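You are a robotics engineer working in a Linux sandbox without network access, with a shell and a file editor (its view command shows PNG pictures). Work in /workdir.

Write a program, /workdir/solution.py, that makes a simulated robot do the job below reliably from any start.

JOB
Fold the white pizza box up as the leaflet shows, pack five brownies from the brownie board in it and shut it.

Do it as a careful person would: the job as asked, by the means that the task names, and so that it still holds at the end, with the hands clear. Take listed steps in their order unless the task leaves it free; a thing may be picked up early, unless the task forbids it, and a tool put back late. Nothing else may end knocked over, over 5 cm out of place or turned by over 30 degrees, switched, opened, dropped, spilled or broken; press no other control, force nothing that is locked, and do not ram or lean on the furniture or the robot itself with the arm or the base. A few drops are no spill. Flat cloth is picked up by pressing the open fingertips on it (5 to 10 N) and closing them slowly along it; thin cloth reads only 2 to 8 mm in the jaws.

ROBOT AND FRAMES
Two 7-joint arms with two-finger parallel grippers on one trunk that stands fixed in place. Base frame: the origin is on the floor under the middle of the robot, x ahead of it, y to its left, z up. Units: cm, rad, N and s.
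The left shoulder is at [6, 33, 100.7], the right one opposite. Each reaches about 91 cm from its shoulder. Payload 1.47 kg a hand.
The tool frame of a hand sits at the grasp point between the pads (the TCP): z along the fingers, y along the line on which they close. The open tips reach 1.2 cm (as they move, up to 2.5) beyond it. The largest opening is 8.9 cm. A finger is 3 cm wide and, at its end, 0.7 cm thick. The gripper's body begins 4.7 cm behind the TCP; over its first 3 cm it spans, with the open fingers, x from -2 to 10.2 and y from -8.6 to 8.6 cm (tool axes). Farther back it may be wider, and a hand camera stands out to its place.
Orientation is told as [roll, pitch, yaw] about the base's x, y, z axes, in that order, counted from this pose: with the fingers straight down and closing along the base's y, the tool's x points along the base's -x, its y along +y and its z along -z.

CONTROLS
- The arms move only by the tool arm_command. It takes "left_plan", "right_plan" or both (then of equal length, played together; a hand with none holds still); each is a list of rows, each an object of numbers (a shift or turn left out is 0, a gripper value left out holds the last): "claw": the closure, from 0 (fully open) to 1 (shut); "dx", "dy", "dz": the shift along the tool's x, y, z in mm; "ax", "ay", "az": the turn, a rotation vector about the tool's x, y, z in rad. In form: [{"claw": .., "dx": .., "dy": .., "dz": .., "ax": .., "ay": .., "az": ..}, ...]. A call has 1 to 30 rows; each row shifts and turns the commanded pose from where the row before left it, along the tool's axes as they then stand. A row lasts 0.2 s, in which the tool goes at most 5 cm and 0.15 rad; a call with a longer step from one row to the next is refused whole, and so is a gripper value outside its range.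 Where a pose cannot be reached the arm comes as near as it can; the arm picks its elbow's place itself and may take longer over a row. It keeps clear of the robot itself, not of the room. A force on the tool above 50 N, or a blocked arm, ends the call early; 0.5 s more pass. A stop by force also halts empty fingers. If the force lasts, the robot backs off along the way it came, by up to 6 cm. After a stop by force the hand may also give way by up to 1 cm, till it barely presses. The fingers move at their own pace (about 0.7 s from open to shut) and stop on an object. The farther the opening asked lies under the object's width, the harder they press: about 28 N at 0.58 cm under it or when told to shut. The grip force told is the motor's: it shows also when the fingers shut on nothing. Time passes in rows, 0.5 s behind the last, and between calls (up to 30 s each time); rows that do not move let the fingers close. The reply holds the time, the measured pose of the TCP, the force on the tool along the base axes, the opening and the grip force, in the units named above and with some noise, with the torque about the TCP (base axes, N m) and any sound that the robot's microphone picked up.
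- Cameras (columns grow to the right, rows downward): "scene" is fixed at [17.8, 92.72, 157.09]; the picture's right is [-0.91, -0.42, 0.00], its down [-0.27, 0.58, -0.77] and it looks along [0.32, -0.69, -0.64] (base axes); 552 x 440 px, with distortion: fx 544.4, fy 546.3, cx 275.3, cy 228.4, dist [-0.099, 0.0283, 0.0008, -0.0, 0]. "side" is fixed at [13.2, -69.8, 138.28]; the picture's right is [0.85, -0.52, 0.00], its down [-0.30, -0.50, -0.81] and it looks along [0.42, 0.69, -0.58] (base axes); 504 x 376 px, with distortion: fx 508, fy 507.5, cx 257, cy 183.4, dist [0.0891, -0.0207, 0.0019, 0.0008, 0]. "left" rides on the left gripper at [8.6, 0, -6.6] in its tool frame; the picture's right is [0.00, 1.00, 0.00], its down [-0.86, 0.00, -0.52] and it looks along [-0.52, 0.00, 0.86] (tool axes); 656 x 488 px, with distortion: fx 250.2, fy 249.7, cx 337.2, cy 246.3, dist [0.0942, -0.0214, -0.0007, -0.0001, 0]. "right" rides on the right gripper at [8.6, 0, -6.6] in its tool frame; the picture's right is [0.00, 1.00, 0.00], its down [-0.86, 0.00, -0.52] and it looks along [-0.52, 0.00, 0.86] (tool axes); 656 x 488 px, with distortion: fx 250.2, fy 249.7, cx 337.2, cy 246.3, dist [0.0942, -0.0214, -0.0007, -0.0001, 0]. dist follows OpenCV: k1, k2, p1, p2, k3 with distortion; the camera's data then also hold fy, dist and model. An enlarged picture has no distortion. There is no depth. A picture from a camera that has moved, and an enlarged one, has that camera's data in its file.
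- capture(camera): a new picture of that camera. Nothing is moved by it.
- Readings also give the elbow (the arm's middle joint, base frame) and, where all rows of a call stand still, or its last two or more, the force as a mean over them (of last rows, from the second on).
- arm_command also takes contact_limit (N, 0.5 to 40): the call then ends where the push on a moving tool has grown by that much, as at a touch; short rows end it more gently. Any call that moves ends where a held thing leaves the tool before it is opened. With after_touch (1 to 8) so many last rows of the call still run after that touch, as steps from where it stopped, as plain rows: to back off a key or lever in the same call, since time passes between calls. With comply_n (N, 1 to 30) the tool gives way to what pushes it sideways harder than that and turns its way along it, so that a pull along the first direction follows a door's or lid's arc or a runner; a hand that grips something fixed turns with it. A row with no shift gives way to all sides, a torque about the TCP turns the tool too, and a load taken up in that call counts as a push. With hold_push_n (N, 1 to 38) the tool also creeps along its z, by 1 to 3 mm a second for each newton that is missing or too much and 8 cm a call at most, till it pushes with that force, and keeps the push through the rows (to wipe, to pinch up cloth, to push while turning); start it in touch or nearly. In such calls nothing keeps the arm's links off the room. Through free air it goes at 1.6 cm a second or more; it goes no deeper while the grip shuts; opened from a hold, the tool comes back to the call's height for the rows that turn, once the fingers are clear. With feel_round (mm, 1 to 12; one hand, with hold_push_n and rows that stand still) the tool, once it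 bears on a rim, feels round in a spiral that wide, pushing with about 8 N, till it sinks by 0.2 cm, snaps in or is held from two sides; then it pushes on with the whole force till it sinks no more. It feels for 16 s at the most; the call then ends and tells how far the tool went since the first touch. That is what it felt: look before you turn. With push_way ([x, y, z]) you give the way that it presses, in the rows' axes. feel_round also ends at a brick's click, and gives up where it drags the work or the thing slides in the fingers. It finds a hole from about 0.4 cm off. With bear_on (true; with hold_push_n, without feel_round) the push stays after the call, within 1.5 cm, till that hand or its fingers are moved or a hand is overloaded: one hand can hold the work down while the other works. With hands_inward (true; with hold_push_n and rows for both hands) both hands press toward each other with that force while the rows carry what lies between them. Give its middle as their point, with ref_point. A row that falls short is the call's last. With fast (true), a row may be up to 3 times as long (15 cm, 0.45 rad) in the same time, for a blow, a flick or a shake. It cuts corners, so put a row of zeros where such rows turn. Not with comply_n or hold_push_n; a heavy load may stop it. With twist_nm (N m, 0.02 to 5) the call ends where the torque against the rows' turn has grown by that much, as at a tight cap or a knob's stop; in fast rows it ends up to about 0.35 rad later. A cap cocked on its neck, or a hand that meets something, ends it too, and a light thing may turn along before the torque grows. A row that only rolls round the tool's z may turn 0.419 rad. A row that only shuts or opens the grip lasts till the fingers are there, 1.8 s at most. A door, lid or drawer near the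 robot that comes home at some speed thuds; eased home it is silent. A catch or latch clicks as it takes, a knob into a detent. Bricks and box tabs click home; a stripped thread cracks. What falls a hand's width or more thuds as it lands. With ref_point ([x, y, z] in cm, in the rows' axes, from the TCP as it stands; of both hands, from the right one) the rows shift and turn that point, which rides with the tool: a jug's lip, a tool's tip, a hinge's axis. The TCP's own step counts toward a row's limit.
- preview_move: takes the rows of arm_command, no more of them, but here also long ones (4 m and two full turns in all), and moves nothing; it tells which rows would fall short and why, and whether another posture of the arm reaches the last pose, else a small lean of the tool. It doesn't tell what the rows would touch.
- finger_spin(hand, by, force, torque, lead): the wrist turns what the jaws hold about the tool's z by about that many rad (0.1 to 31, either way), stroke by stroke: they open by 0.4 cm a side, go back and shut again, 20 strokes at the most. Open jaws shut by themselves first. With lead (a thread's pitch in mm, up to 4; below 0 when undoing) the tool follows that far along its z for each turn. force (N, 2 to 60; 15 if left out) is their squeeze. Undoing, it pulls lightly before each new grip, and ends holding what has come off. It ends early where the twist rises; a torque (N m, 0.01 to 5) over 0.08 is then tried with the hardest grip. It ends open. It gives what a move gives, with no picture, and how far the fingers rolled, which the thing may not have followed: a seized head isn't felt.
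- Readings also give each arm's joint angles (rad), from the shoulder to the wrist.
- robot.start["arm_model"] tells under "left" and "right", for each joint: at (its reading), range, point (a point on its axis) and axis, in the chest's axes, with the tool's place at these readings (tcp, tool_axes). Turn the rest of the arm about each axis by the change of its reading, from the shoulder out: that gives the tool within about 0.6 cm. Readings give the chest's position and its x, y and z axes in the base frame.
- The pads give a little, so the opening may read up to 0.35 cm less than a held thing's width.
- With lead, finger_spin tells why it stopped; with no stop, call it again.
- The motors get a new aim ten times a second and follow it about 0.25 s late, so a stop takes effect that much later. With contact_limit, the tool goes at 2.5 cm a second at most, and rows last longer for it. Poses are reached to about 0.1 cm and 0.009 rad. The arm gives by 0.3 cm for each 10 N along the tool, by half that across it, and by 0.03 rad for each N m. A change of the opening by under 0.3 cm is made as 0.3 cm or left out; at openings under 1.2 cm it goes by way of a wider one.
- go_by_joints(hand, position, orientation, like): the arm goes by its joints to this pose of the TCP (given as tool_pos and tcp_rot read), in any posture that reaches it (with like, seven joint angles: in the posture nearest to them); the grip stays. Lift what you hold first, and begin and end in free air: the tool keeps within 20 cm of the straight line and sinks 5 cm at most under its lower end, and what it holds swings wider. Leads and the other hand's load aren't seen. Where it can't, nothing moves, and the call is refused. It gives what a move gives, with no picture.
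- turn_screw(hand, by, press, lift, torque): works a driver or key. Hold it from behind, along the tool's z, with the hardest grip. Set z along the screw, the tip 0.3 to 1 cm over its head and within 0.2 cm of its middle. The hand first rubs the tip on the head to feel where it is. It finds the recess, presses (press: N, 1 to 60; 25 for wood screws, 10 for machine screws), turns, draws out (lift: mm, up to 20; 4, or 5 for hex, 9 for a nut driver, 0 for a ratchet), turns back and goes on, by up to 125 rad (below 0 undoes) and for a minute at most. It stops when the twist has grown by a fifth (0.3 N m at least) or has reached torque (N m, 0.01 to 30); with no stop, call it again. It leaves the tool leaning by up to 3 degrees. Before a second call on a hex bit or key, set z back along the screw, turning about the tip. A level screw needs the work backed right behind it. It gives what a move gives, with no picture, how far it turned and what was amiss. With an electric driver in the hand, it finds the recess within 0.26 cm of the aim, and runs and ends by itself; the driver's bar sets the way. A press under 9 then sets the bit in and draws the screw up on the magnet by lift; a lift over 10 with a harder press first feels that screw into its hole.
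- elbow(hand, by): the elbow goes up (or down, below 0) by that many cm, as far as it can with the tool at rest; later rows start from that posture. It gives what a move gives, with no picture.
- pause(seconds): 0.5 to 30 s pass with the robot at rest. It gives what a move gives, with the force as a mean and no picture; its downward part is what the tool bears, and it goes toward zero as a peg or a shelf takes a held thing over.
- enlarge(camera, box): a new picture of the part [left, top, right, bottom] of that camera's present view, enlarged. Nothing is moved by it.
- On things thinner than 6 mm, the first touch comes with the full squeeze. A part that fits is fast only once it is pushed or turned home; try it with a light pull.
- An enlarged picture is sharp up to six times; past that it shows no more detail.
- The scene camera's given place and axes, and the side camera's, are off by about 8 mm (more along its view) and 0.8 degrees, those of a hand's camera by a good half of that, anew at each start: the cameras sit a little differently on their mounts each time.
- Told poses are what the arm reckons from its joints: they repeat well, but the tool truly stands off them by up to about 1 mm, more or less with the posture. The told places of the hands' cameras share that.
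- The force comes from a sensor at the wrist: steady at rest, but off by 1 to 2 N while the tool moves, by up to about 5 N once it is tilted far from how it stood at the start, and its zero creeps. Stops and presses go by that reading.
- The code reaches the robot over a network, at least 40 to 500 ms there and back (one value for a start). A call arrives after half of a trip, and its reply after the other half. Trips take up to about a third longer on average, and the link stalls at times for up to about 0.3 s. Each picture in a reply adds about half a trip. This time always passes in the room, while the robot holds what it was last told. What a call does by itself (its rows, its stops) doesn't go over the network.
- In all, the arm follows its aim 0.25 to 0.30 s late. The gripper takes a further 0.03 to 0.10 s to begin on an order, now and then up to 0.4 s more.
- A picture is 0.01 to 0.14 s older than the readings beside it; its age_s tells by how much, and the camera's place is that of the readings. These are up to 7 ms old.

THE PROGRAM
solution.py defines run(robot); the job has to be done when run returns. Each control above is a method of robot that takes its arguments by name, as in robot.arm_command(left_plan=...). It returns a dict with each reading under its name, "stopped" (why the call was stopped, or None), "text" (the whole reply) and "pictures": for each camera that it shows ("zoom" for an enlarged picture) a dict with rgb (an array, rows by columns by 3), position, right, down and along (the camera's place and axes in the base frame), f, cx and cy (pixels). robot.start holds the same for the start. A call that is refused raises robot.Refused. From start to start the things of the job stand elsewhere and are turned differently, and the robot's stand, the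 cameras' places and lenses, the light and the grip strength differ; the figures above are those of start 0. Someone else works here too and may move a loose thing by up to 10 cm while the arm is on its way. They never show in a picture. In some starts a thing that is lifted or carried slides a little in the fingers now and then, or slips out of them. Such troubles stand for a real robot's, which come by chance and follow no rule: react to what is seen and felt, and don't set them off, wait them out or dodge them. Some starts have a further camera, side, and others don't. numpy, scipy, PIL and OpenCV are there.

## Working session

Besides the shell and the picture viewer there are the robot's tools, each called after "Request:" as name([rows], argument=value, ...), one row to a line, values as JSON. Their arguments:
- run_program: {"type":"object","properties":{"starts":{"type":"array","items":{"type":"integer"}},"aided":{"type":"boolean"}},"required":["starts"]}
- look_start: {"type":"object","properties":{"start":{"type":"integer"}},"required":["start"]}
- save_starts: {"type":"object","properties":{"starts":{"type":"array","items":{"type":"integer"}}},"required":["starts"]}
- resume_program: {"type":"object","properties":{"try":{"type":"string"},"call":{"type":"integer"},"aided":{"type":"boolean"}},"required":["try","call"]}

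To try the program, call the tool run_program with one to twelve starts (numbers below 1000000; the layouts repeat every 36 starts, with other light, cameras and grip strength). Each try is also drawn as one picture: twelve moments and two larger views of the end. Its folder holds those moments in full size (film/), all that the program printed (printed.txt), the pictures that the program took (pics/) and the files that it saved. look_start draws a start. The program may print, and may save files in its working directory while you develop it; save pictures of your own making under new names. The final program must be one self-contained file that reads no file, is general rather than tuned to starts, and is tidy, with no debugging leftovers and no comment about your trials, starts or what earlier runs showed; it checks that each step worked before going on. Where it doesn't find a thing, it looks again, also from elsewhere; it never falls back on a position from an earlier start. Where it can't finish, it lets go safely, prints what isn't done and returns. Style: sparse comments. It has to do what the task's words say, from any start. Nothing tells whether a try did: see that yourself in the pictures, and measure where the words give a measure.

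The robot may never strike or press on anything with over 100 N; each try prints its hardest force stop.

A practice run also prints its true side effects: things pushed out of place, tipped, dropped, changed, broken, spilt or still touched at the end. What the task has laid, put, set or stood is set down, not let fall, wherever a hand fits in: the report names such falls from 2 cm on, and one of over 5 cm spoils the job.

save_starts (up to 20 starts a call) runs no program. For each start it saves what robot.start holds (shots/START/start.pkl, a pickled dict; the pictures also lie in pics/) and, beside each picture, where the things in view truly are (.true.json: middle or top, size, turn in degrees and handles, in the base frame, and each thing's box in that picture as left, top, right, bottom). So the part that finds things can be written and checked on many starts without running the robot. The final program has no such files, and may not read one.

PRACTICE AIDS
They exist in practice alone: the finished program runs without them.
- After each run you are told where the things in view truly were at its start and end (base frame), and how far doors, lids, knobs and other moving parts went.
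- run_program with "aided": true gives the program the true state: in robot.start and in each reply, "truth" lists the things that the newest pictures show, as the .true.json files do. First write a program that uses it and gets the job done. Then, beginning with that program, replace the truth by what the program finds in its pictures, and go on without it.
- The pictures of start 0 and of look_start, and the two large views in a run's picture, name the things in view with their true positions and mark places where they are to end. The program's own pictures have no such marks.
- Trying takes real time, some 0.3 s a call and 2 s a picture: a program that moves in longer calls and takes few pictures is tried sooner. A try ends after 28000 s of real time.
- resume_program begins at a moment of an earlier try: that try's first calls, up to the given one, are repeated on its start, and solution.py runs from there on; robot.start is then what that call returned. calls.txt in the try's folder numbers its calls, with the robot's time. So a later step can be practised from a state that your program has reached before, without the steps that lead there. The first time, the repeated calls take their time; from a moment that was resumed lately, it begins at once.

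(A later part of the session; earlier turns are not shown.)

```bash
cd /workdir && cat src/geo.py src/arms.py
```

```text
"""Fold the pizza box, pack five brownies in it and shut it."""
import re
from typing import NamedTuple

import cv2
import numpy as np
from scipy import ndimage
from scipy.optimize import least_squares
from scipy.spatial.transform import Rotation

HANDS = ('left', 'right')
EX, EY, UP = np.eye(3)
FINGERS_DOWN = np.diag([-1.0, 1.0, -1.0])
FULL_OPEN = 8.9
TIP = np.array([0, 0, 2.5])
PAD = 1.45
CARD = 0.3
BROWNIE = np.array([4.0, 4.0, 1.8])
BOARD = 1.0
SLOTS = ((5, 3.8), (0, 3.8), (3, -3), (-5, 3.8), (-3, -3))
FRONT_GRIP = np.array([1.2, -9.34, 2.5])
USUAL_TABLE = 74.0


class Trouble(Exception):
    """A step went wrong and may be tried again."""


class GiveUp(Exception):
    """The job can't be finished."""


def vec(*values):
    return np.array(values, float)


def sin(degrees):
    return np.sin(np.radians(degrees))


def cos(degrees):
    return np.cos(np.radians(degrees))


def unit(v):
    return v / np.linalg.norm(v, axis=-1, keepdims=True)


def spin(rotation_vector):
    return Rotation.from_rotvec(rotation_vector).as_matrix()


def turn(axis, degrees):
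    return spin(unit(axis) * np.radians(degrees))


def tool(yaw, toward=EY, lean=0.0):
    """Tool axes: fingers down, turned by yaw, the wrist then leant over toward a side."""
    return turn(np.cross(UP, toward), lean) @ turn(UP, yaw) @ FINGERS_DOWN


def tip_reach(width):
    return TIP[2] + 1.13 * (np.sqrt(30.25 - (width / 2 - 1) ** 2) - 5.41)


def narrow_side(axes, way, width=0.0):
    """The point on the narrow side of the fingertips that faces a way."""
    return vec(PAD * np.sign(axes[:, 0] @ way), 0, tip_reach(width))


class Aim(NamedTuple):
    """Where a point of the tool is to be, and with what force it is to push there."""
    place: np.ndarray
    axes: np.ndarray
    width: float
    push: np.ndarray
    point: np.ndarray


class Frame:
    """A level frame on the table."""

    def __init__(self, origin, yaw=0.0):
        self.origin, self.yaw, self.axes = np.array(origin, float), yaw, turn(UP, yaw)

    def world(self, points):
        return self.origin + np.asarray(points, float) @ self.axes.T

    def local(self, points):
        return (np.asarray(points, float) - self.origin) @ self.axes

    def aim(self, place, axes, width=None, push=(0, 0, 0), point=TIP):
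        return Aim(self.world(place), self.axes @ axes, width, self.axes @ push, np.asarray(point, float))


def apart(frame, other):
    return np.linalg.norm((frame.origin - other.origin)[:2])


# The blank, from the middle of its base: X across it, Y toward the lid.
SIDE_X, WALL_Y, EAR_Y, WALL_HIGH = 9.15, 9.66, 9.33, 5.12
LID_X, LID_Y, FLAP_Y, FRONT_END = 8.73, 14.77, 33.1, -20.4
WING_HIGH, FLAP_HIGH = 4.42, 4.3


def blank_panels():
    """name: (parent, point on the crease, way out from the crease, outline)"""
    def both(half):
        return half + [(-x, y) for x, y in half[::-1]]

    panels = {
        'base': (None, None, None, both([(SIDE_X, -WALL_Y), (SIDE_X, WALL_Y)])),
        'front wall': ('base', (0, -WALL_Y), -EY, both([(9.25, -14.78), (9.25, -WALL_Y)])),
        'wall top': ('front wall', (0, -14.78), -EY, both([(8.9, -15.43), (8.9, -14.78)])),
        'inner wall': ('wall top', (0, -15.43), -EY, both([(8.6, FRONT_END), (8.9, -15.43)])),
        'back wall': ('base', (0, WALL_Y), EY, both([(9.25, WALL_Y), (9.25, LID_Y)])),
        'lid': ('back wall', (0, LID_Y), EY, both([(8.8, LID_Y), (8.8, FLAP_Y)])),
        'flap': ('lid', (0, FLAP_Y), EY, both([(8.3, FLAP_Y), (7.1, FLAP_Y + FLAP_HIGH)])),
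    }
    ear = [(9.45, EAR_Y), (14.1, EAR_Y), (14.1, 13.25), (13.1, 15.27), (9.45, 15.27)]
    side = [(SIDE_X, -EAR_Y), (14.28, -EAR_Y), (14.28, EAR_Y), (SIDE_X, EAR_Y)]
    wing = [(LID_X, 15.4), (9.6, 15.6), (10.5, 16.15), (11.4, 17.15), (12.15, 18.4), (13.05, 20.1),
            (13.05, 30.8), (LID_X, 32.47)]
    tab = [(3.2, -20.7), (6.7, -20.7), (6.7, FRONT_END), (3.2, FRONT_END)]
    for s, word in ((-1, 'near'), (1, 'far')):
        panels[f'{word} side'] = ('base', (s * SIDE_X, 0), s * EX, np.multiply(side, (s, 1)))
        panels[f'{word} front ear'] = (f'{word} side', (0, -EAR_Y), -EY, np.multiply(ear, (s, -1)))
        panels[f'{word} back ear'] = (f'{word} side', (0, EAR_Y), EY, np.multiply(ear, (s, 1)))
        panels[f'{word} wing'] = ('lid', (s * LID_X, 0), s * EX, np.multiply(wing, (s, 1)))
        panels[f'{word} tab'] = ('inner wall', None, None, np.multiply(tab, (s, 1)))
    return panels


class Panel:
    def __init__(self, parent, crease, out, outline):
        self.parent, self.out = parent, out
        self.crease = None if crease is None else vec(*crease, CARD / 2)
        self.corners = np.array([(x, y, CARD / 2) for x, y in outline])
        ends = np.roll(self.corners, -1, 0)
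        normals = np.cross(unit(ends - self.corners), UP)
        normals *= np.sign(((self.corners - self.corners.mean(0)) * normals).sum(1))[:, None]
        self.normals, self.bounds = normals, (normals * self.corners).sum(1)
        rim = [(a + (b - a) * (k + 0.5) / n, normal)
               for a, b, normal in zip(self.corners, ends, normals)
               for n in [int(np.linalg.norm(b - a) / 0.9)] for k in range(n)]
        self.rim, self.rim_out = map(np.array, zip(*rim))

    def covers(self, points):
        return (points @ self.normals.T <= self.bounds + 1e-6).all(-1)


PANELS = {name: Panel(*spec) for name, spec in blank_panels().items()}
CREASES = [name for name, panel in PANELS.items() if panel.crease is not None]
SIDE_NAME = {-1: 'near', 1: 'far'}


def lineage(name):
    return [] if name is None else [name] + lineage(PANELS[name].parent)


def folded(frame, angles):
    """Rotation and shift that take each panel from the flat blank into the base frame."""
    placed = {None: (frame.axes, frame.origin)}
    for name, panel in PANELS.items():
        axes, shift = placed[panel.parent]
        if panel.crease is not None:
            fold = turn(np.cross(panel.out, UP), angles[name])
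            axes, shift = axes @ fold, shift + axes @ (panel.crease - fold @ panel.crease)
        placed[name] = axes, shift
    del placed[None]
    return placed


def to_state(place, axes):
    """A pose as six numbers: the place, the tilt about x and y, and the yaw."""
    side = np.cross(-UP, axes[:, 2])
    tilt = side / max(np.linalg.norm(side), 1e-9) * np.arccos(np.clip(-axes[2, 2], -1, 1))
    level = spin(-tilt) @ axes @ FINGERS_DOWN
    return vec(*place, *tilt[:2], (np.arctan2(level[1, 0], level[0, 0]) + np.pi / 4) % (2 * np.pi) - np.pi / 4)


def state_axes(state):
    return spin(vec(*state[3:5], 0)) @ spin(state[5] * UP) @ FINGERS_DOWN


def row_between(start, end):
    axes = state_axes(start)
    shift = 10 * (end[:3] - start[:3]) @ axes
    twist = Rotation.from_matrix(axes.T @ state_axes(end)).as_rotvec()
    return dict(zip(('dx', 'dy', 'dz', 'ax', 'ay', 'az'), map(float, np.r_[shift.round(4), twist.round(6)])))


class Arms:
    """Takes the hands through aims, allowing for how the arms give under a push."""
    JOINT_GIVE = vec(0.68, 0.56, 1.64, 1.5, 2.1, 1.5, 2.8) * 1e-3
    MOST_GIVE = 2.9

    def __init__(self, robot):
        self.robot, self.reading, self.model = robot, robot.start, robot.start['arm_model']
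        self.shoulder = {h: np.add(self.model[h]['point'][0], robot.start['chest position']) for h in HANDS}
        self.bias = {h: np.zeros(3) for h in HANDS}
        self.zero = {h: np.zeros(3) for h in HANDS}
        self.state = {h: self.measured(h) for h in HANDS}
        self.clicked = False
        self.bearing_ways = {}

    def pose(self, hand):
        axes = Rotation.from_euler('xyz', self.reading[hand + '_tcp_rot']).as_matrix() @ FINGERS_DOWN
        return np.array(self.reading[hand + '_tool_pos'], float), axes

    def where(self, hand, point=TIP):
        place, axes = self.pose(hand)
        return place + axes @ point

    def force(self, hand):
        return self.reading[hand + '_force'] - self.zero[hand]

    def width(self, hand):
        return self.reading[hand + '_width']

    def grip(self, hand):
        return self.reading[hand + '_grip_force']

    def bearing(self, hand, place):
        return np.arctan2(*(place - self.shoulder[hand])[1::-1])

    def measured(self, hand):
        """The present state, its yaw counted within the last joint's one turn."""
        state = to_state(*self.pose(hand))
        roll = self.reading[hand + '_joint angles'][6] * (1 if hand == 'left' else -1)
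        state[5] += 2 * np.pi * np.round((self.bearing(hand, state[:3]) + np.pi + roll - state[5]) / (2 * np.pi))
        return state

    def straighten(self, hand):
        """Close to its shoulder an arm's posture wanders till the elbow swings out; set it upright again."""
        angles, sign = self.reading[hand + '_joint angles'], 1 if hand == 'right' else -1
        state = self.measured(hand)
        bearing = self.bearing(hand, state[:3])
        if abs(angles[0] - sign * bearing) > 0.6:
            like = [sign * bearing, 0.2, 0, angles[3], 0, angles[5], sign * (bearing + np.pi - state[5])]
            try:
                self.reading = self.robot.go_by_joints(hand=hand, position=self.reading[hand + '_tool_pos'], like=list(map(float, like)),
                                                       orientation=self.reading[hand + '_tcp_rot'])
            except self.robot.Refused:
                return
            self.state[hand] = self.measured(hand)

    def stretch(self, hand, aim):
        """The part of its full length that the arm needs for an aim."""
        points = np.array(self.model[hand]['point'])
        full = np.linalg.norm(points[3] - points[0]) + np.linalg.norm(points[4] - points[3])
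        wrist = (self.model[hand]['tcp'] - points[4]) @ np.array(self.model[hand]['tool_axes']).T
        way = (aim.place - self.shoulder[hand]) @ aim.axes - aim.point
        return np.hypot(np.linalg.norm(way[:2]) - np.linalg.norm(wrist[:2]), way[2] - abs(wrist[2])) / full

    def nearer(self, hand, aim, most=0.95):
        """The aim, drawn back toward the shoulder till it is within reach."""
        while self.stretch(hand, aim) > most:
            aim = aim._replace(place=aim.place + unit((self.shoulder[hand] - aim.place) * (1, 1, 0)))
        return aim

    def jacobian(self, hand):
        model, axes, shift, joints = self.model[hand], np.eye(3), np.zeros(3), []
        for axis, point, then, now in zip(model['axis'], model['point'], model['at'],
                                          self.reading[hand + '_joint angles']):
            axis, point = axes @ unit(np.array(axis)), axes @ point + shift
            joints.append((axis, point))
            rotation = spin(axis * (now - then))
            axes, shift = rotation @ axes, rotation @ (shift - point) + point
        tcp = axes @ model['tcp'] + shift
        return np.array([np.r_[np.cross(axis, tcp - point) / 100, axis] for axis, point in joints]).T

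    def give(self, hand, aim):
        """Shift and turn by which the arm yields to an aim's push."""
        along = aim.axes[:, 2] * (aim.axes[:, 2] @ aim.push)
        moment, jacobian = np.cross(aim.axes @ aim.point / 100, aim.push), self.jacobian(hand)
        give = jacobian @ (self.JOINT_GIVE * (np.r_[aim.push, moment] @ jacobian))
        return np.r_[100 * give[:3] + 0.034 * along + 0.0125 * (aim.push - along), give[3:] + 0.019 * moment]

    def goal(self, hand, aim):
        give = self.give(hand, aim)
        give /= max(1, np.linalg.norm(give[:3]) / self.MOST_GIVE)
        state = to_state(aim.place - aim.axes @ aim.point + give[:3] + self.bias[hand], spin(give[3:]) @ aim.axes)
        state[5] = np.clip(state[5], *(self.bearing(hand, state[:3]) + np.radians([9, 351])))
        return state

    def bear_on(self, hand, aim):
        """Press with an aim's full push, also while the other hand works."""
        self.move(step=0.7, **{hand: [aim._replace(push=0 * aim.push), aim._replace(push=0.6 * aim.push)]})
        give = self.give(hand, aim)[:3]
        way = self.bearing_ways[hand] = unit(give)
        push = aim.push * min(1, self.MOST_GIVE / np.linalg.norm(give))
        self.reading = self.robot.arm_command(
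            **{hand + '_plan': [{'dz': 0.0}] * 8}, bear_on=True, hold_push_n=float((push - self.zero[hand]) @ way),
            push_way=list(map(float, way @ state_axes(self.state[hand]))))
        if self.reading['stopped']:
            raise Trouble(self.reading['stopped'].split(';')[0])

    def ease_off(self):
        """End what bear_on began."""
        while self.bearing_ways:
            hand, way = self.bearing_ways.popitem()
            row = row_between(self.state[hand], self.state[hand] - np.r_[1.8 * way, 0, 0, 0])
            self.reading = self.robot.arm_command(**{hand + '_plan': [row] * 3 + [{'dz': 0.0}]})
            self.state[hand] = self.measured(hand) + np.r_[self.bias[hand], 0, 0, 0]

    def move(self, step=4.5, rest=0, touch=None, trim=False, **plans):
        """Play each hand's aims, leg by leg together. True if it ended at a touch.

        With trim, the hands that end without a push take their place error and force zero there."""
        plans = {h: plan if isinstance(plan, list) else [plan] for h, plan in plans.items()}
        legs = [{h: plan[min(k, len(plan) - 1)] for h, plan in plans.items()}
                for k in range(max(map(len, plans.values())))]
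        legs = [{h: (self.goal(h, aim), aim.width) for h, aim in leg.items()} for leg in legs]
        others = {h: (self.state[h], None) for h in HANDS if h not in plans}
        for _ in range(6):
            why, done = self.play(legs, step, rest + trim, touch)
            if why in (None, 'touch'):
                break
            if why != 'interrupted':
                raise Trouble(why)
            legs = [{**others, **leg} for leg in legs[done:]]
        else:
            raise Trouble('a place could not be reached')
        for hand, plan in plans.items():
            if trim and not why and not plan[-1].push.any():
                self.bias[hand] = np.clip(self.state[hand][:3] - self.pose(hand)[0], -0.5, 0.5)
                self.zero[hand] = np.array(self.reading[hand + '_force'])
        return why == 'touch'

    def play(self, legs, step, rest, touch):
        """Returns why the rows ended early, if they did, and how many legs were done."""
        path, rows, owner = {h: [self.state[h]] for h in legs[0]}, {h: [] for h in legs[0]}, []
        for index, leg in enumerate(legs):
            gaps = [goal - path[h][-1] for h, (goal, _) in leg.items()]
            count = int(np.ceil(max(max(np.linalg.norm(g[:3]) / step, np.linalg.norm(g[3:]) / 0.136, 0.1) for g in gaps)))
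            extra = rest if index == len(legs) - 1 else 0
            owner += [index] * (count + extra)
            for hand, (goal, width) in leg.items():
                states = list(np.linspace(path[hand][-1], goal, count + 1)) + [goal] * extra
                added = [row_between(a, b) for a, b in zip(states, states[1:])]
                if width is not None:
                    added[0]['claw'] = float(np.clip(1 - width / FULL_OPEN, 0, 1))
                path[hand] += states[1:]
                rows[hand] += added
        limit = {'contact_limit': touch} if touch else {}
        for first in range(0, len(owner), 30):
            last = min(first + 30, len(owner))
            self.reading = self.robot.arm_command(**{h + '_plan': r[first:last] for h, r in rows.items()}, **limit)
            stopped, text = self.reading['stopped'], self.reading['text']
            self.clicked |= bool(re.search(r'heard:.*click', text))
            if stopped and "row's line" in stopped:
                for hand, states in path.items():
                    fine = np.concatenate([np.linspace(a, b, 100) for a, b in zip(states[first:last], states[first + 1:])])
                    self.state[hand] = fine[np.linalg.norm(fine[:, :3] - self.measured(hand)[:3] - self.bias[hand], axis=1).argmin()]
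                return 'touch', 0
            if stopped:
                self.state = {h: self.measured(h) for h in HANDS}
                row = re.search(r'row (\d+)', stopped)
                done = owner[min(first + (int(row[1]) if row else 1), last) - 1]
                return 'interrupted' if 'left the tool' in stopped else stopped.split(';')[0], done
            short = re.findall(r'(left|right) hand out of reach', text)
            for hand in path:
                self.state[hand] = self.measured(hand) if hand in short else path[hand][last]
            if short:
                return 'interrupted', owner[last - 1]
        return None, len(legs)

    def here(self, hand, shift=(0, 0, 0), width=None):
        """An aim near the present pose, without a push."""
        return Aim(self.where(hand) + shift, self.pose(hand)[1], width, np.zeros(3), TIP)

    def wait(self, seconds):
        self.reading = self.robot.pause(seconds=seconds)
```

```bash
cd /workdir && cat src/eyes.py src/table.py src/dbg.py
```

```text
def block(xs, ys, zs):
    return np.array([(x, y, z) for x in xs for y in ys for z in zs], float)


def hand_parts(width):
    """Convex pieces of a gripper, in its tool frame."""
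    h, tip = width / 2, tip_reach(width)
    parts = [block((-3.9, 3.9), (-5.6, 5.6), (-4.6, -18)), block((-6, 6), (-6, 6), (-8, -32))]
    for s in (-1, 1):
        root = block((-1.9, 1.9), (s * (h - 0.2), s * (h + 2.0)), [tip - 4.3])
        parts.append(np.vstack([root, block((-1.8, 1.8), (s * (h - 0.2), s * (h + 1.0)), [tip + 0.2])]))
        parts.append(np.vstack([root, block((-2.3, 2.3), (s * h * 0.6, s * (h + 5.0)), (tip - 6, -7))]))
    return parts


class View:
    """A picture with its camera; mount is the correction (shift, turn) in the camera's own axes."""

    def __init__(self, picture, name, hands, mount):
        self.name, self.mount = name, mount
        self.told_place = np.array(picture['position'], float)
        self.told_axes = np.column_stack([picture[k] for k in ('right', 'down', 'along')])
        self.focal = vec(picture['f'], picture.get('fy', picture['f']))
        self.centre = vec(picture['cx'], picture['cy'])
        self.lens = picture.get('dist', np.zeros(5))
        self.rgb = np.asarray(picture['rgb'], np.float32)
        self.balance(np.ones(3))
        self.hidden = self.mask(hands)

    @property
    def place(self):
        return self.told_place + self.told_axes @ self.mount[:3]

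    @property
    def axes(self):
        return self.told_axes @ spin(self.mount[3:])

    def balance(self, white):
        self.colour = cv2.GaussianBlur(self.rgb, (0, 0), 0.6) * np.float32(np.mean(white) / white)
        r, g, b = cv2.split(self.colour)
        self.pale = b - 0.55 * np.maximum(r, g)
        self.light = np.percentile(self.colour.max(2)[::4, ::4], 90)
        self.card = (self.pale > 0.17 * r + 4) & (r > 0.3 * self.light)

    def project(self, points):
        local = (points - self.place) @ self.axes
        x, y = np.moveaxis(local[..., :2] / np.maximum(local[..., 2:], 0.2), -1, 0)
        k1, k2, p1, p2, k3 = self.lens
        r2 = np.minimum(x * x + y * y, 3.5)
        gain = 1 + r2 * (k1 + r2 * (k2 + r2 * k3))
        bent = [x * gain + 2 * p1 * x * y + p2 * (r2 + 2 * x * x), y * gain + p1 * (r2 + 2 * y * y) + 2 * p2 * x * y]
        edge = (np.abs(x) > 2) | (np.abs(y) > 2)
        return self.centre + self.focal * np.where(edge[..., None], np.stack([x, y], -1), np.stack(bent, -1))

    def rays(self, pixels):
        matrix = np.array([[self.focal[0], 0, self.centre[0]], [0, self.focal[1], self.centre[1]], [0, 0, 1]])
        flat = cv2.undistortPoints(np.reshape(pixels, (-1, 1, 2)).astype(float), matrix, np.array(self.lens, float))
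        return np.column_stack([flat[:, 0], np.ones(len(flat))]) @ self.axes.T

    def mask(self, hands):
        hidden = np.zeros(self.rgb.shape[:2], np.uint8)
        for name, (place, axes, width) in hands.items():
            parts = hand_parts(width)
            if name == self.name:
                del parts[1]
            else:
                parts.append(block((0, 11.3), (-2.5, 2.5), (-5.5, -13)))
            for part in parts:
                corners = place + part @ axes.T
                t = np.linspace(0, 1, 7)[:, None, None, None]
                points = (corners[:, None] * t + corners[None] * (1 - t)).reshape(-1, 3)
                points = points[(points - self.place) @ self.axes[:, 2] > 1.5]
                if len(points) > 2:
                    cv2.fillConvexPoly(hidden, cv2.convexHull(self.project(points).astype(np.int32)), 1)
        hidden[[0, -1]] = hidden[:, [0, -1]] = 1
        return ndimage.binary_dilation(hidden, iterations=3)

    def at(self, image, pixels):
        cols, rows = np.moveaxis(np.rint(pixels).astype(int), -1, 0)
        return image[np.clip(rows, 0, image.shape[0] - 1), np.clip(cols, 0, image.shape[1] - 1)]

    def steps(self, pixels, normals, reach):
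        """How sharply white card ends along each normal, at half-pixel offsets up to reach."""
        offsets = np.arange(-reach - 1, reach + 1.1, 0.5)
        beside = normals[:, ::-1] * (1, -1)
        spots = (pixels[:, None, None] + offsets[:, None, None] * normals[:, None, None]
                 + vec(-2, -1, 0, 1, 2)[:, None] * beside[:, None, None])
        profile = ndimage.map_coordinates(self.pale, [spots[..., 1], spots[..., 0]], order=1, mode='nearest').mean(2)
        inside = np.maximum(profile[:, :-4], 0.12 * self.light)
        return offsets[2:-2], (profile[:, :-4] - profile[:, 4:]), inside


def first_hit(placed, eye, targets):
    """Index of the white face that each ray meets first; -1 for none and for cut edges."""
    nearest, face = np.full(len(targets), np.inf), np.full(len(targets), -1)
    for index, (name, (axes, shift)) in enumerate(placed.items()):
        start, ways = (eye - shift) @ axes, (targets - eye) @ axes
        facing = np.sign(start[2] - CARD / 2)
        for depth, label in ((1, index), (0, -1), (-1, -1)):
            t = (CARD / 2 * (1 + depth * facing) - start[2]) / (ways[:, 2] + 1e-12)
            hit = (t > 0) & (t < nearest - 1e-6) & PANELS[name].covers(start + t[:, None] * ways)
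            nearest[hit], face[hit] = t[hit], label
    return face


class Outline:
    """The points at which a view should show the box's white faces end."""

    def __init__(self, view, placed):
        eye, parts = view.place, []
        for index, (name, (axes, shift)) in enumerate(placed.items()):
            panel, normal = PANELS[name], axes[:, 2]
            points = panel.rim @ axes.T + shift
            points += normal * CARD / 2 * np.sign((eye - points[0]) @ normal)
            out = panel.rim_out @ axes.T
            across = unit(np.cross(np.cross(out, normal), points - eye))
            across *= np.sign((across * out).sum(1))[:, None]
            parts.append((points, across, np.full(len(points), index)))
        points, across, owner = map(np.concatenate, zip(*parts))
        pixel = across * np.linalg.norm(points - eye, axis=1)[:, None] / view.focal[0]
        probes = np.concatenate([points + k * pixel for k in (-2.0, 1.2, 3.5)])
        inner, close, beyond = first_hit(placed, eye, probes).reshape(3, -1)
        pixels = view.project(points)
        keep = (inner == owner) & (close < 0) & ~view.at(view.hidden, pixels)
        self.points, self.across, self.owner, self.pixels = points[keep], across[keep], owner[keep], pixels[keep]
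        self.free = beyond[keep] < 0
        self.normals = unit(view.project(self.points + 0.05 * self.across) - self.pixels)

    def slope(self, view, motion):
        """Pixels along the normals for each unit of a motion of the points."""
        return ((view.project(self.points + 1e-3 * motion) - self.pixels) * self.normals).sum(1) / 1e-3

    def measure(self, view, reach):
        """Offset to the edge seen near each point, and how clear that edge is (0 to 1)."""
        offsets, steps, inside = view.steps(self.pixels, self.normals, reach)
        clear = np.clip(steps / inside / np.where(self.free, 0.45, 0.22)[:, None], 0, 1)
        best = np.argmax(steps * np.exp(-0.5 * (offsets / (reach + 1.0)) ** 2), 1)
        rows, best = np.arange(len(best)), np.clip(best, 1, len(offsets) - 2)
        a, b, c = (steps[rows, best + k] for k in (-1, 0, 1))
        fine = np.clip((c - a) / np.maximum(2 * (2 * b - a - c), 1e-6), -1, 1)
        return offsets[best] + 0.5 * fine, clear[rows, best]


class Box:
    """What is known of the box: where its base lies and how far each crease is folded."""

    def __init__(self, frame):
        self.frame, self.angles = frame, dict.fromkeys(CREASES, 0.0)

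    def agreement(self, views, angles=None, panel='base'):
        """Numbers of outline points of a panel and what hangs on it that are seen, and looked for."""
        placed = folded(self.frame, angles or self.angles)
        wanted = [k for k, name in enumerate(PANELS) if panel in lineage(name)]
        seen = total = 0
        for view in views:
            outline = Outline(view, placed)
            offset, clear = outline.measure(view, 2)
            mine = np.isin(outline.owner, wanted)
            seen += (clear * np.exp(-0.5 * (offset / 1.6) ** 2))[mine].sum()
            total += mine.sum()
        return seen, total

    def scan(self, views, name, low, high, step=3):
        def score(angle):
            seen, total = self.agreement(views, {**self.angles, name: angle})
            return seen - 0.3 * total

        self.angles[name] = float(max(np.arange(low, high + 1, step), key=score))

    def search(self, views, span, swing):
        """Coarse search for the place, within span (cm) and swing (degrees) of the present one."""
        shifts = np.arange(-span, span + 0.1, 1.25)
        shifts = block(shifts, shifts, [0])
        placed, probes = folded(self.frame, self.angles), []
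        for view in views:
            blind, view.hidden = view.hidden, np.zeros_like(view.hidden)
            outline = Outline(view, placed)
            view.hidden = blind
            points, across = (a[outline.free][::2] for a in (outline.points, outline.across))
            inner = points - 1.2 * across
            outer = points + 1.2 * across
            sign = np.where(view.hidden, 0, np.where(view.card, 1, -1))
            for spots, weight, on_box in ((inner, 1.0, True), (outer, -0.7, False)):
                spots = spots[(first_hit(placed, view.place, spots) >= 0) == on_box]
                probes.append((view, weight * sign, self.frame.local(spots)))
        best = -np.inf
        origin, yaw = self.frame.origin, self.frame.yaw
        for angle in np.arange(-swing, swing + 0.1, 4):
            frame = Frame(origin, yaw + angle)
            score = sum(view.at(sign, view.project(frame.world(spots) + shifts[:, None])).sum(1)
                        for view, sign, spots in probes)
            if score.max() > best:
                best, self.frame = score.max(), Frame(origin + shifts[score.argmax()], frame.yaw)

    def fit(self, views, reaches=(10, 7, 5, 3, 2, 2), height=False, mounts=()):
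        """Fit place, yaw and creases to the edges seen; if asked, the table's height and camera mounts too."""
        first = 4 + len(CREASES)
        spread = np.r_[3, 3, 3 if height else 1e-4, 0.2, [0.08 if self.angles[n] else 1e-4 for n in CREASES],
                       np.tile([0.4] * 3 + [0.008] * 3, len(mounts))]
        moved = np.r_[np.zeros(first), np.ravel(mounts)]
        for reach in reaches:
            placed = folded(self.frame, self.angles)
            normal, target = np.diag(spread ** -2.0), -moved / spread ** 2
            for view in views:
                outline = Outline(view, placed)
                points = outline.points
                slopes = np.zeros((len(points), len(spread)))
                for k, motion in enumerate((EX, EY, UP, np.cross(UP, points - self.frame.origin))):
                    slopes[:, k] = outline.slope(view, motion)
                for k, name in enumerate(CREASES, 4):
                    (axes, shift), panel = placed[name], PANELS[name]
                    hung = np.array([name in lineage(other) for other in PANELS])[outline.owner]
                    motion = np.cross(axes @ np.cross(panel.out, UP), points - shift - axes @ panel.crease)
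                    slopes[:, k] = outline.slope(view, motion) * hung
                for m, mount in enumerate(mounts):
                    if mount is view.mount:
                        for k, axis in enumerate(view.axes.T, first + 6 * m):
                            slopes[:, k] = outline.slope(view, -axis)
                            slopes[:, k + 3] = outline.slope(view, -np.cross(axis, points - view.place))
                offset, clear = outline.measure(view, reach)
                weight = clear ** 2 * np.where(outline.free, 1, 0.4) / (1 + (offset / (0.5 * reach)) ** 2) ** 2
                normal += (slopes.T * weight) @ slopes
                target += slopes.T @ (weight * offset)
            step = np.linalg.solve(normal, target)
            moved += step
            self.frame = Frame(self.frame.origin + step[:3], self.frame.yaw + np.degrees(step[3]))
            for k, name in enumerate(CREASES, 4):
                if self.angles[name]:
                    self.angles[name] += np.degrees(step[k])
            for m, mount in enumerate(mounts):
                mount += step[first + 6 * m:][:6]

    def follow(self, views, creases=()):
        """Update from new views; False if they don't show the box. creases: (name, lowest, highest) to be sought."""
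        start = self.frame, dict(self.angles)
        for span in (0, 12):
            if span:
                self.search(views, span, 32)
            self.fit(views)
            for name, low, high in creases:
                self.scan(views, name, low, high)
            self.fit(views, (4, 3, 2, 2))
            seen, total = self.agreement(views)
            if seen > 0.5 * total > 20:
                return True
            self.frame, self.angles = start[0], dict(start[1])
        return False

    def white(self, view):
        """The card's colour in a view, or None if too little of it shows."""
        outline = Outline(view, folded(self.frame, self.angles))
        pixels = view.project(outline.points - 0.7 * outline.across)
        colours = view.at(view.rgb, pixels)[view.at(view.card, pixels)]
        return np.median(colours, 0) if len(colours) > 30 else None


def wood_at(view, points):
    """Which points a view shows, which of them as bare wood, and how warm their colour is."""
    pixels = view.project(points)
    shown = ~view.at(view.hidden, pixels)
    r, g, b = np.moveaxis(view.at(cv2.GaussianBlur(view.colour, (0, 0), 1.0), pixels), -1, 0)
    brown = shown & (r > 0.33 * view.light) & (r - b > 0.3 * r) & (g > 0.62 * r) & (g < 0.92 * r)
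    return shown, brown, brown * np.minimum((r - b) / view.light, 0.4)


def covered(views, points):
    """The part of some points of the table that something lies on."""
    shown, brown, _ = np.any([wood_at(view, points) for view in views], 0)
    return (shown & ~brown).sum() / max(shown.sum(), 1)


class TableTop:
    """The table's near edge, and the room between the things on it, on a 0.5 cm grid."""
    X, Y = np.arange(15, 110, 0.5), np.arange(-65, 75, 0.5)

    def __init__(self, views, box):
        self.cells = block(self.X, self.Y, [box.frame.origin[2]]).reshape(len(self.X), len(self.Y), 3)
        local = box.frame.local(self.cells)
        blank = ndimage.binary_dilation(np.any([panel.covers(local) for panel in PANELS.values()], 0), iterations=3)
        seen, wood, warmth = np.sum([wood_at(view, self.cells) for view in views], 0) * ~blank
        self.point, self.yaw = self.near_edge(warmth, seen)
        taken = (seen > 0) & ~ndimage.binary_closing(wood > 0) & (self.inset(self.cells) > 1.5)
        taken = ndimage.binary_closing(ndimage.binary_opening(taken, iterations=2), iterations=6)
        self.room_grid = ndimage.distance_transform_edt(~taken) / 2
< truncated lines 287-318 >
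...; job = None; truth = {}; t0 = _time.time(); views = 0; step = ''; quiet = False
def log(*a):
    with open('log.txt', 'a') as f: _print(*a, file=f)
_print = print
def print(*a):
    log('PRINT', *a); _print(*a)
def short(name): return ''.join(w[0] for w in name.split()) if ' ' in name else name
def ours(name): return name.replace('white pizza box ', '').replace('left ', 'near ').replace('right ', 'far ').replace('lid wing', 'wing').replace('lid flap', 'flap')
def true_angles(T): return {ours(t['name']): t['now'] for t in T or [] if 'now' in t}
def abbr(n): return {'far wing': 'fW', 'near wing': 'nW', 'front wall': 'fw'}.get(n, short(n))
def fmt(A): return ' '.join(f'{abbr(k)}={v:.0f}' for k, v in sorted(A.items()) if abs(v) > .5)
class Counted:
    def __init__(s, robot): s.r = robot; s.start = robot.start; s.Refused = robot.Refused
    def __getattr__(s, k):
        f = getattr(s.r, k)
        def g(**kw):
            out = f(**kw); D.n += 1; D.last = out
            for t in out.get('truth') or []:
                if t['name'] == 'white pizza box':
                    o = D.truth.get('box'); D.truth['box'] = t
                    if o and np.linalg.norm(np.subtract(o['centre'], t['centre'])) > 1.5: log('   BOX MOVED', o['centre'], o['yaw'], '->', t['centre'], t['yaw'])
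            return out
        return g
_play = Arms.play
def play(s, legs, *a):
    why, done = _play(s, legs, *a); r = s.reading
    F = D.job.box.frame if D.job.box else Frame((0, 0, 74)); A = true_angles(r.get('truth'))
    ch = {k: v for k, v in A.items() if abs(v - D.truth.get(k, 0)) >= 2}; D.truth.update(ch)
    el = ''
    for h in HANDS:
        if np.linalg.norm(np.subtract(r[h + '_elbow'], D.truth.get(h, (0, 0, 0)))) > 6: D.truth[h] = r[h + '_elbow']; el += f' E{h[0]}' + str(np.round(r[h + '_elbow']).astype(int).tolist() + np.round(r[h + '_joint angles'][:3], 1).tolist()).replace(' ', '')
    f = lambda h: ' '.join(f'{v:.0f}' for v in F.axes.T @ s.force(h) + 0)
    log(f"[{D.n}] {r['time']:.0f}", *[f"{h[0]}({' '.join(f'{v:.2f}' for v in F.local(s.where(h)))}) F({f(h)}) w{s.width(h):.2f}" + (f" g{r[h+'_grip_force']:.1f}" if s.width(h) > .1 and r[h+'_grip_force'] > .4 else '') for h in HANDS if h in legs[0]],
        *[f"|{h[0]} F({f(h)})" for h in HANDS if h not in legs[0] and np.linalg.norm(s.force(h)) > 4], ' '.join(f'{abbr(k)}={v:.0f}' for k, v in sorted(ch.items())), (r['stopped'] or '')[:90] + el,
        *[l[:200] for l in r['text'].split('\n') if not (l.startswith(('time:', 'chest ', 'left_', 'right_', 'stopped in', 'stops so far', 'hardest press')) or 'joints allow' in l)])
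    return why, done
Arms.play = play
for _n in ('bear_on', 'ease_off', 'straighten'):
    def _w(s, *a, _f=getattr(Arms, _n), _n=_n):
        n = D.n; _f(s, *a); _n += f' give {np.linalg.norm(s.give(*a)[:3]):.2f}' if len(a) > 1 else ' ' + a[0] + str(np.round(s.reading[a[0] + '_joint angles'], 1)) if a else ''; F = D.job.box.frame if D.job.box else Frame((0, 0, 74)); r = s.reading
        if D.n > n: log(f"[{D.n}] {r['time']:.0f}", _n, *[f"{h[0]}({' '.join(f'{v:.2f}' for v in F.local(s.where(h)))}) F({' '.join(f'{v:.0f}' for v in F.axes.T @ s.force(h))}) w{s.width(h):.2f}" for h in HANDS],
            *[l[:300] for l in r['text'].split('\n') if not (l.startswith(('time:', 'chest ', 'left_', 'right_', 'stops so far')) or 'joints allow' in l)])
    setattr(Arms, _n, _w)
_init = View.__init__
def vinit(s, picture, name, hands, mount):
    _init(s, picture, name, hands, mount); D.views += 1; s.id = f'{D.n:03d}{name[0]}'
    p = {k: v for k, v in picture.items() if k != 'rgb'}
    cv2.imwrite(f'snap_{s.id}.png', np.ascontiguousarray(np.asarray(picture['rgb'])[:, :, ::-1]))
    s.truth = getattr(D, 'last', D.job.robot.start).get('truth')
    with open('views.pkl', 'ab') as f: pickle.dump(('view', s.id, p, name, hands, mount.copy(), D.job.whites[name], s.truth, D.step), f)
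View.__init__ = vinit
_follow = Box.follow
def follow(s, views, creases=()):
    before = (s.frame.origin, s.frame.yaw, dict(s.angles)); t0 = _time.process_time()
    ok = _follow(s, views, creases); seen, total = s.agreement(views)
    T = [t for v in views for t in v.truth or []]; A = true_angles(T); b = [t for t in T if t['name'] == 'white pizza box']
    with open('views.pkl', 'ab') as f: pickle.dump(('follow', [v.id for v in views], before, creases, D.step), f)
    log(f'  LOOK {ok} {seen:.0f}/{total} {_time.process_time()-t0:.1f}s at', s.frame.origin.round(2), round(s.frame.yaw, 1), 'true', b and (b[0]['centre'], b[0]['yaw']),
        ' '.join(f'{abbr(k)}={v:.0f}' + (f'!{A[k]:.0f}' if k in A and abs(A[k] - v) > 3 else '') for k, v in sorted(s.angles.items()) if abs(v) > .5 or abs(A.get(k, 0)) > 3))
    if CHEAT and b:
        bad = np.linalg.norm(s.frame.origin[:2] - b[0]['centre'][:2]) > .3 or abs(s.frame.yaw - b[0]['yaw']) > 1.5
        if bad: s.frame = Frame((*b[0]['centre'][:2], s.frame.origin[2]), b[0]['yaw']); log('  CHEAT frame')
        for k, v in A.items():
            if abs(v - s.angles[k]) > 4: s.angles[k] = v
        return True
    return ok
Box.follow = follow
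_cov = covered
def covered(views, points):
    c = _cov(views, points); log('  COVERED', round(c, 3)); return c
_find = find_brownies
def find_brownies(views, *a):
    t0 = _time.process_time(); out = _find(views, *a)
    T = {tuple(t['centre']): t for v in views[-1:] for t in v.truth or [] if t['name'] == 'brownie'}
    def err(b):
        if not T: return ' '.join(f'{x:.1f}' for x in (*b.origin, b.yaw))
        c = min(T, key=lambda c: np.linalg.norm(b.origin - c)); return ' '.join(f'{x:.1f}' for x in (*(b.origin + (0, 0, .9) - c), (b.yaw - T[c]['yaw'] + 45) % 90 - 45))
    log(f'  BROWNIES {len(out)} of {len(T)} {_time.process_time()-t0:.1f}s', ' | '.join(err(b) for b in out))
    return out
def save_state(job, index):
    a = job.arms
    st = dict(n=D.n, index=index, mounts=job.mounts, whites=job.whites, arms={k: v for k, v in a.__dict__.items() if k not in ('robot', 'reading')},
              box=job.box and (job.box.frame.origin, job.box.frame.yaw, job.box.angles), table=job.table and (job.table.point, job.table.yaw, job.table.room_grid.astype(np.float16)),
              rest={k: v for k, v in job.__dict__.items() if k not in ('robot', 'arms', 'mounts', 'whites', 'box', 'table', 'views')})
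    with open('state.pkl', 'ab') as f: pickle.dump(st, f)
def load_state(job, st):
    D.n = st['n']; job.mounts, job.whites = st['mounts'], st['whites']; job.arms.__dict__.update(st['arms']); job.__dict__.update(st['rest'])
    job.box = Box(Frame(*st['box'][:2])); job.box.angles = st['box'][2]
    job.table = TableTop.__new__(TableTop); job.table.point, job.table.yaw, g = st['table']; job.table.room_grid = g.astype(float)
_jinit, _steps = Job.__init__, Job.steps
ST = RESUME and pickle.loads(zlib.decompress(base64.b64decode(RESUME)))
def jinit(s, robot):
    D.job = s
    if ST:
        robot.start.setdefault('arm_model', ST['arms']['model']); robot.start.setdefault('chest position', [0, 0, 100.7])
    _jinit(s, Counted(robot))
    if ST: load_state(s, ST)
def steps(s):
    def wrap(i, name, step):
        def go():
            if i > LAST: raise SystemExit
            D.step = name; save_state(s, i); log(f'== {i} {name} call {D.n} robot {s.arms.reading["time"]:.0f}s real {_time.time()-D.t0:.0f}s'); step()
        return go
    return [(n, wrap(i, n, f)) for i, (n, f) in enumerate(_steps(s)) if i >= (ST['index'] if ST else 0)]
Job.__init__, Job.steps = jinit, steps
_run = run
def run(robot):
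    try: _run(robot)
    except SystemExit: pass
    except Exception: log('PRINT CRASH', traceback.format_exc())
    log(f'== end call {D.n} robot {D.job.arms.reading["time"]:.0f}s real {_time.time()-D.t0:.0f}s')
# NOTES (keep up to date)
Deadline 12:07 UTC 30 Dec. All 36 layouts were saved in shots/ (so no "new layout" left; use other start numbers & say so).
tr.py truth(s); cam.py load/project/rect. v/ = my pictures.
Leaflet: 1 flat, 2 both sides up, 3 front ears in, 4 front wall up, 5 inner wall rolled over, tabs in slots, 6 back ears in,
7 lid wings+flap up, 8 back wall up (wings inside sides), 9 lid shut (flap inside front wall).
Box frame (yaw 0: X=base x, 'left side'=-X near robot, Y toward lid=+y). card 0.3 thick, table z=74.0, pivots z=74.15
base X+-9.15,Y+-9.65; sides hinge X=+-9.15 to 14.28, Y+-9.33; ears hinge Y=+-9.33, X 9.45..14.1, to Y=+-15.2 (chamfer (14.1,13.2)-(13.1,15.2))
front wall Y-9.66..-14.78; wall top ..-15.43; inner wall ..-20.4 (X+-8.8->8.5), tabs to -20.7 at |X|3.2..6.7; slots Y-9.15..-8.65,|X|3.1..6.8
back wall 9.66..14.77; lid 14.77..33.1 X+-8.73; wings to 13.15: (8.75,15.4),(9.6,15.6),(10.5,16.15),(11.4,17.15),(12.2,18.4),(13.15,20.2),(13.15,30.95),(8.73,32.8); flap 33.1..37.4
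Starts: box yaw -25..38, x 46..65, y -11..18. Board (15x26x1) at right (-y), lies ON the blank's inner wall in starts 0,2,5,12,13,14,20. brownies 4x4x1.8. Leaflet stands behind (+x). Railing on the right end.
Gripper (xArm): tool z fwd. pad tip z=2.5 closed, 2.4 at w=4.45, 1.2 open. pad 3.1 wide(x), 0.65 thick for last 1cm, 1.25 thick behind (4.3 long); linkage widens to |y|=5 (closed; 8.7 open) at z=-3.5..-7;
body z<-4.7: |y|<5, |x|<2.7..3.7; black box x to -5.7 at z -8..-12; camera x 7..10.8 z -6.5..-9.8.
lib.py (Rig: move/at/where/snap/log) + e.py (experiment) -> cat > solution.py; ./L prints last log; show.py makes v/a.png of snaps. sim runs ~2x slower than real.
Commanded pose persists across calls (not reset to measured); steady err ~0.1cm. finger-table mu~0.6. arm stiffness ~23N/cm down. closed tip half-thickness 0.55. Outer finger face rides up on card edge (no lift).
Joint 7 limit: yaw (rz(yaw)@R0) must be in ~[30,330] right, ~[-40,300] left (unwrapped, positive!); yaw180: camera to +x; yaw 90: camera to -y; yaw 270: camera to +y.
```

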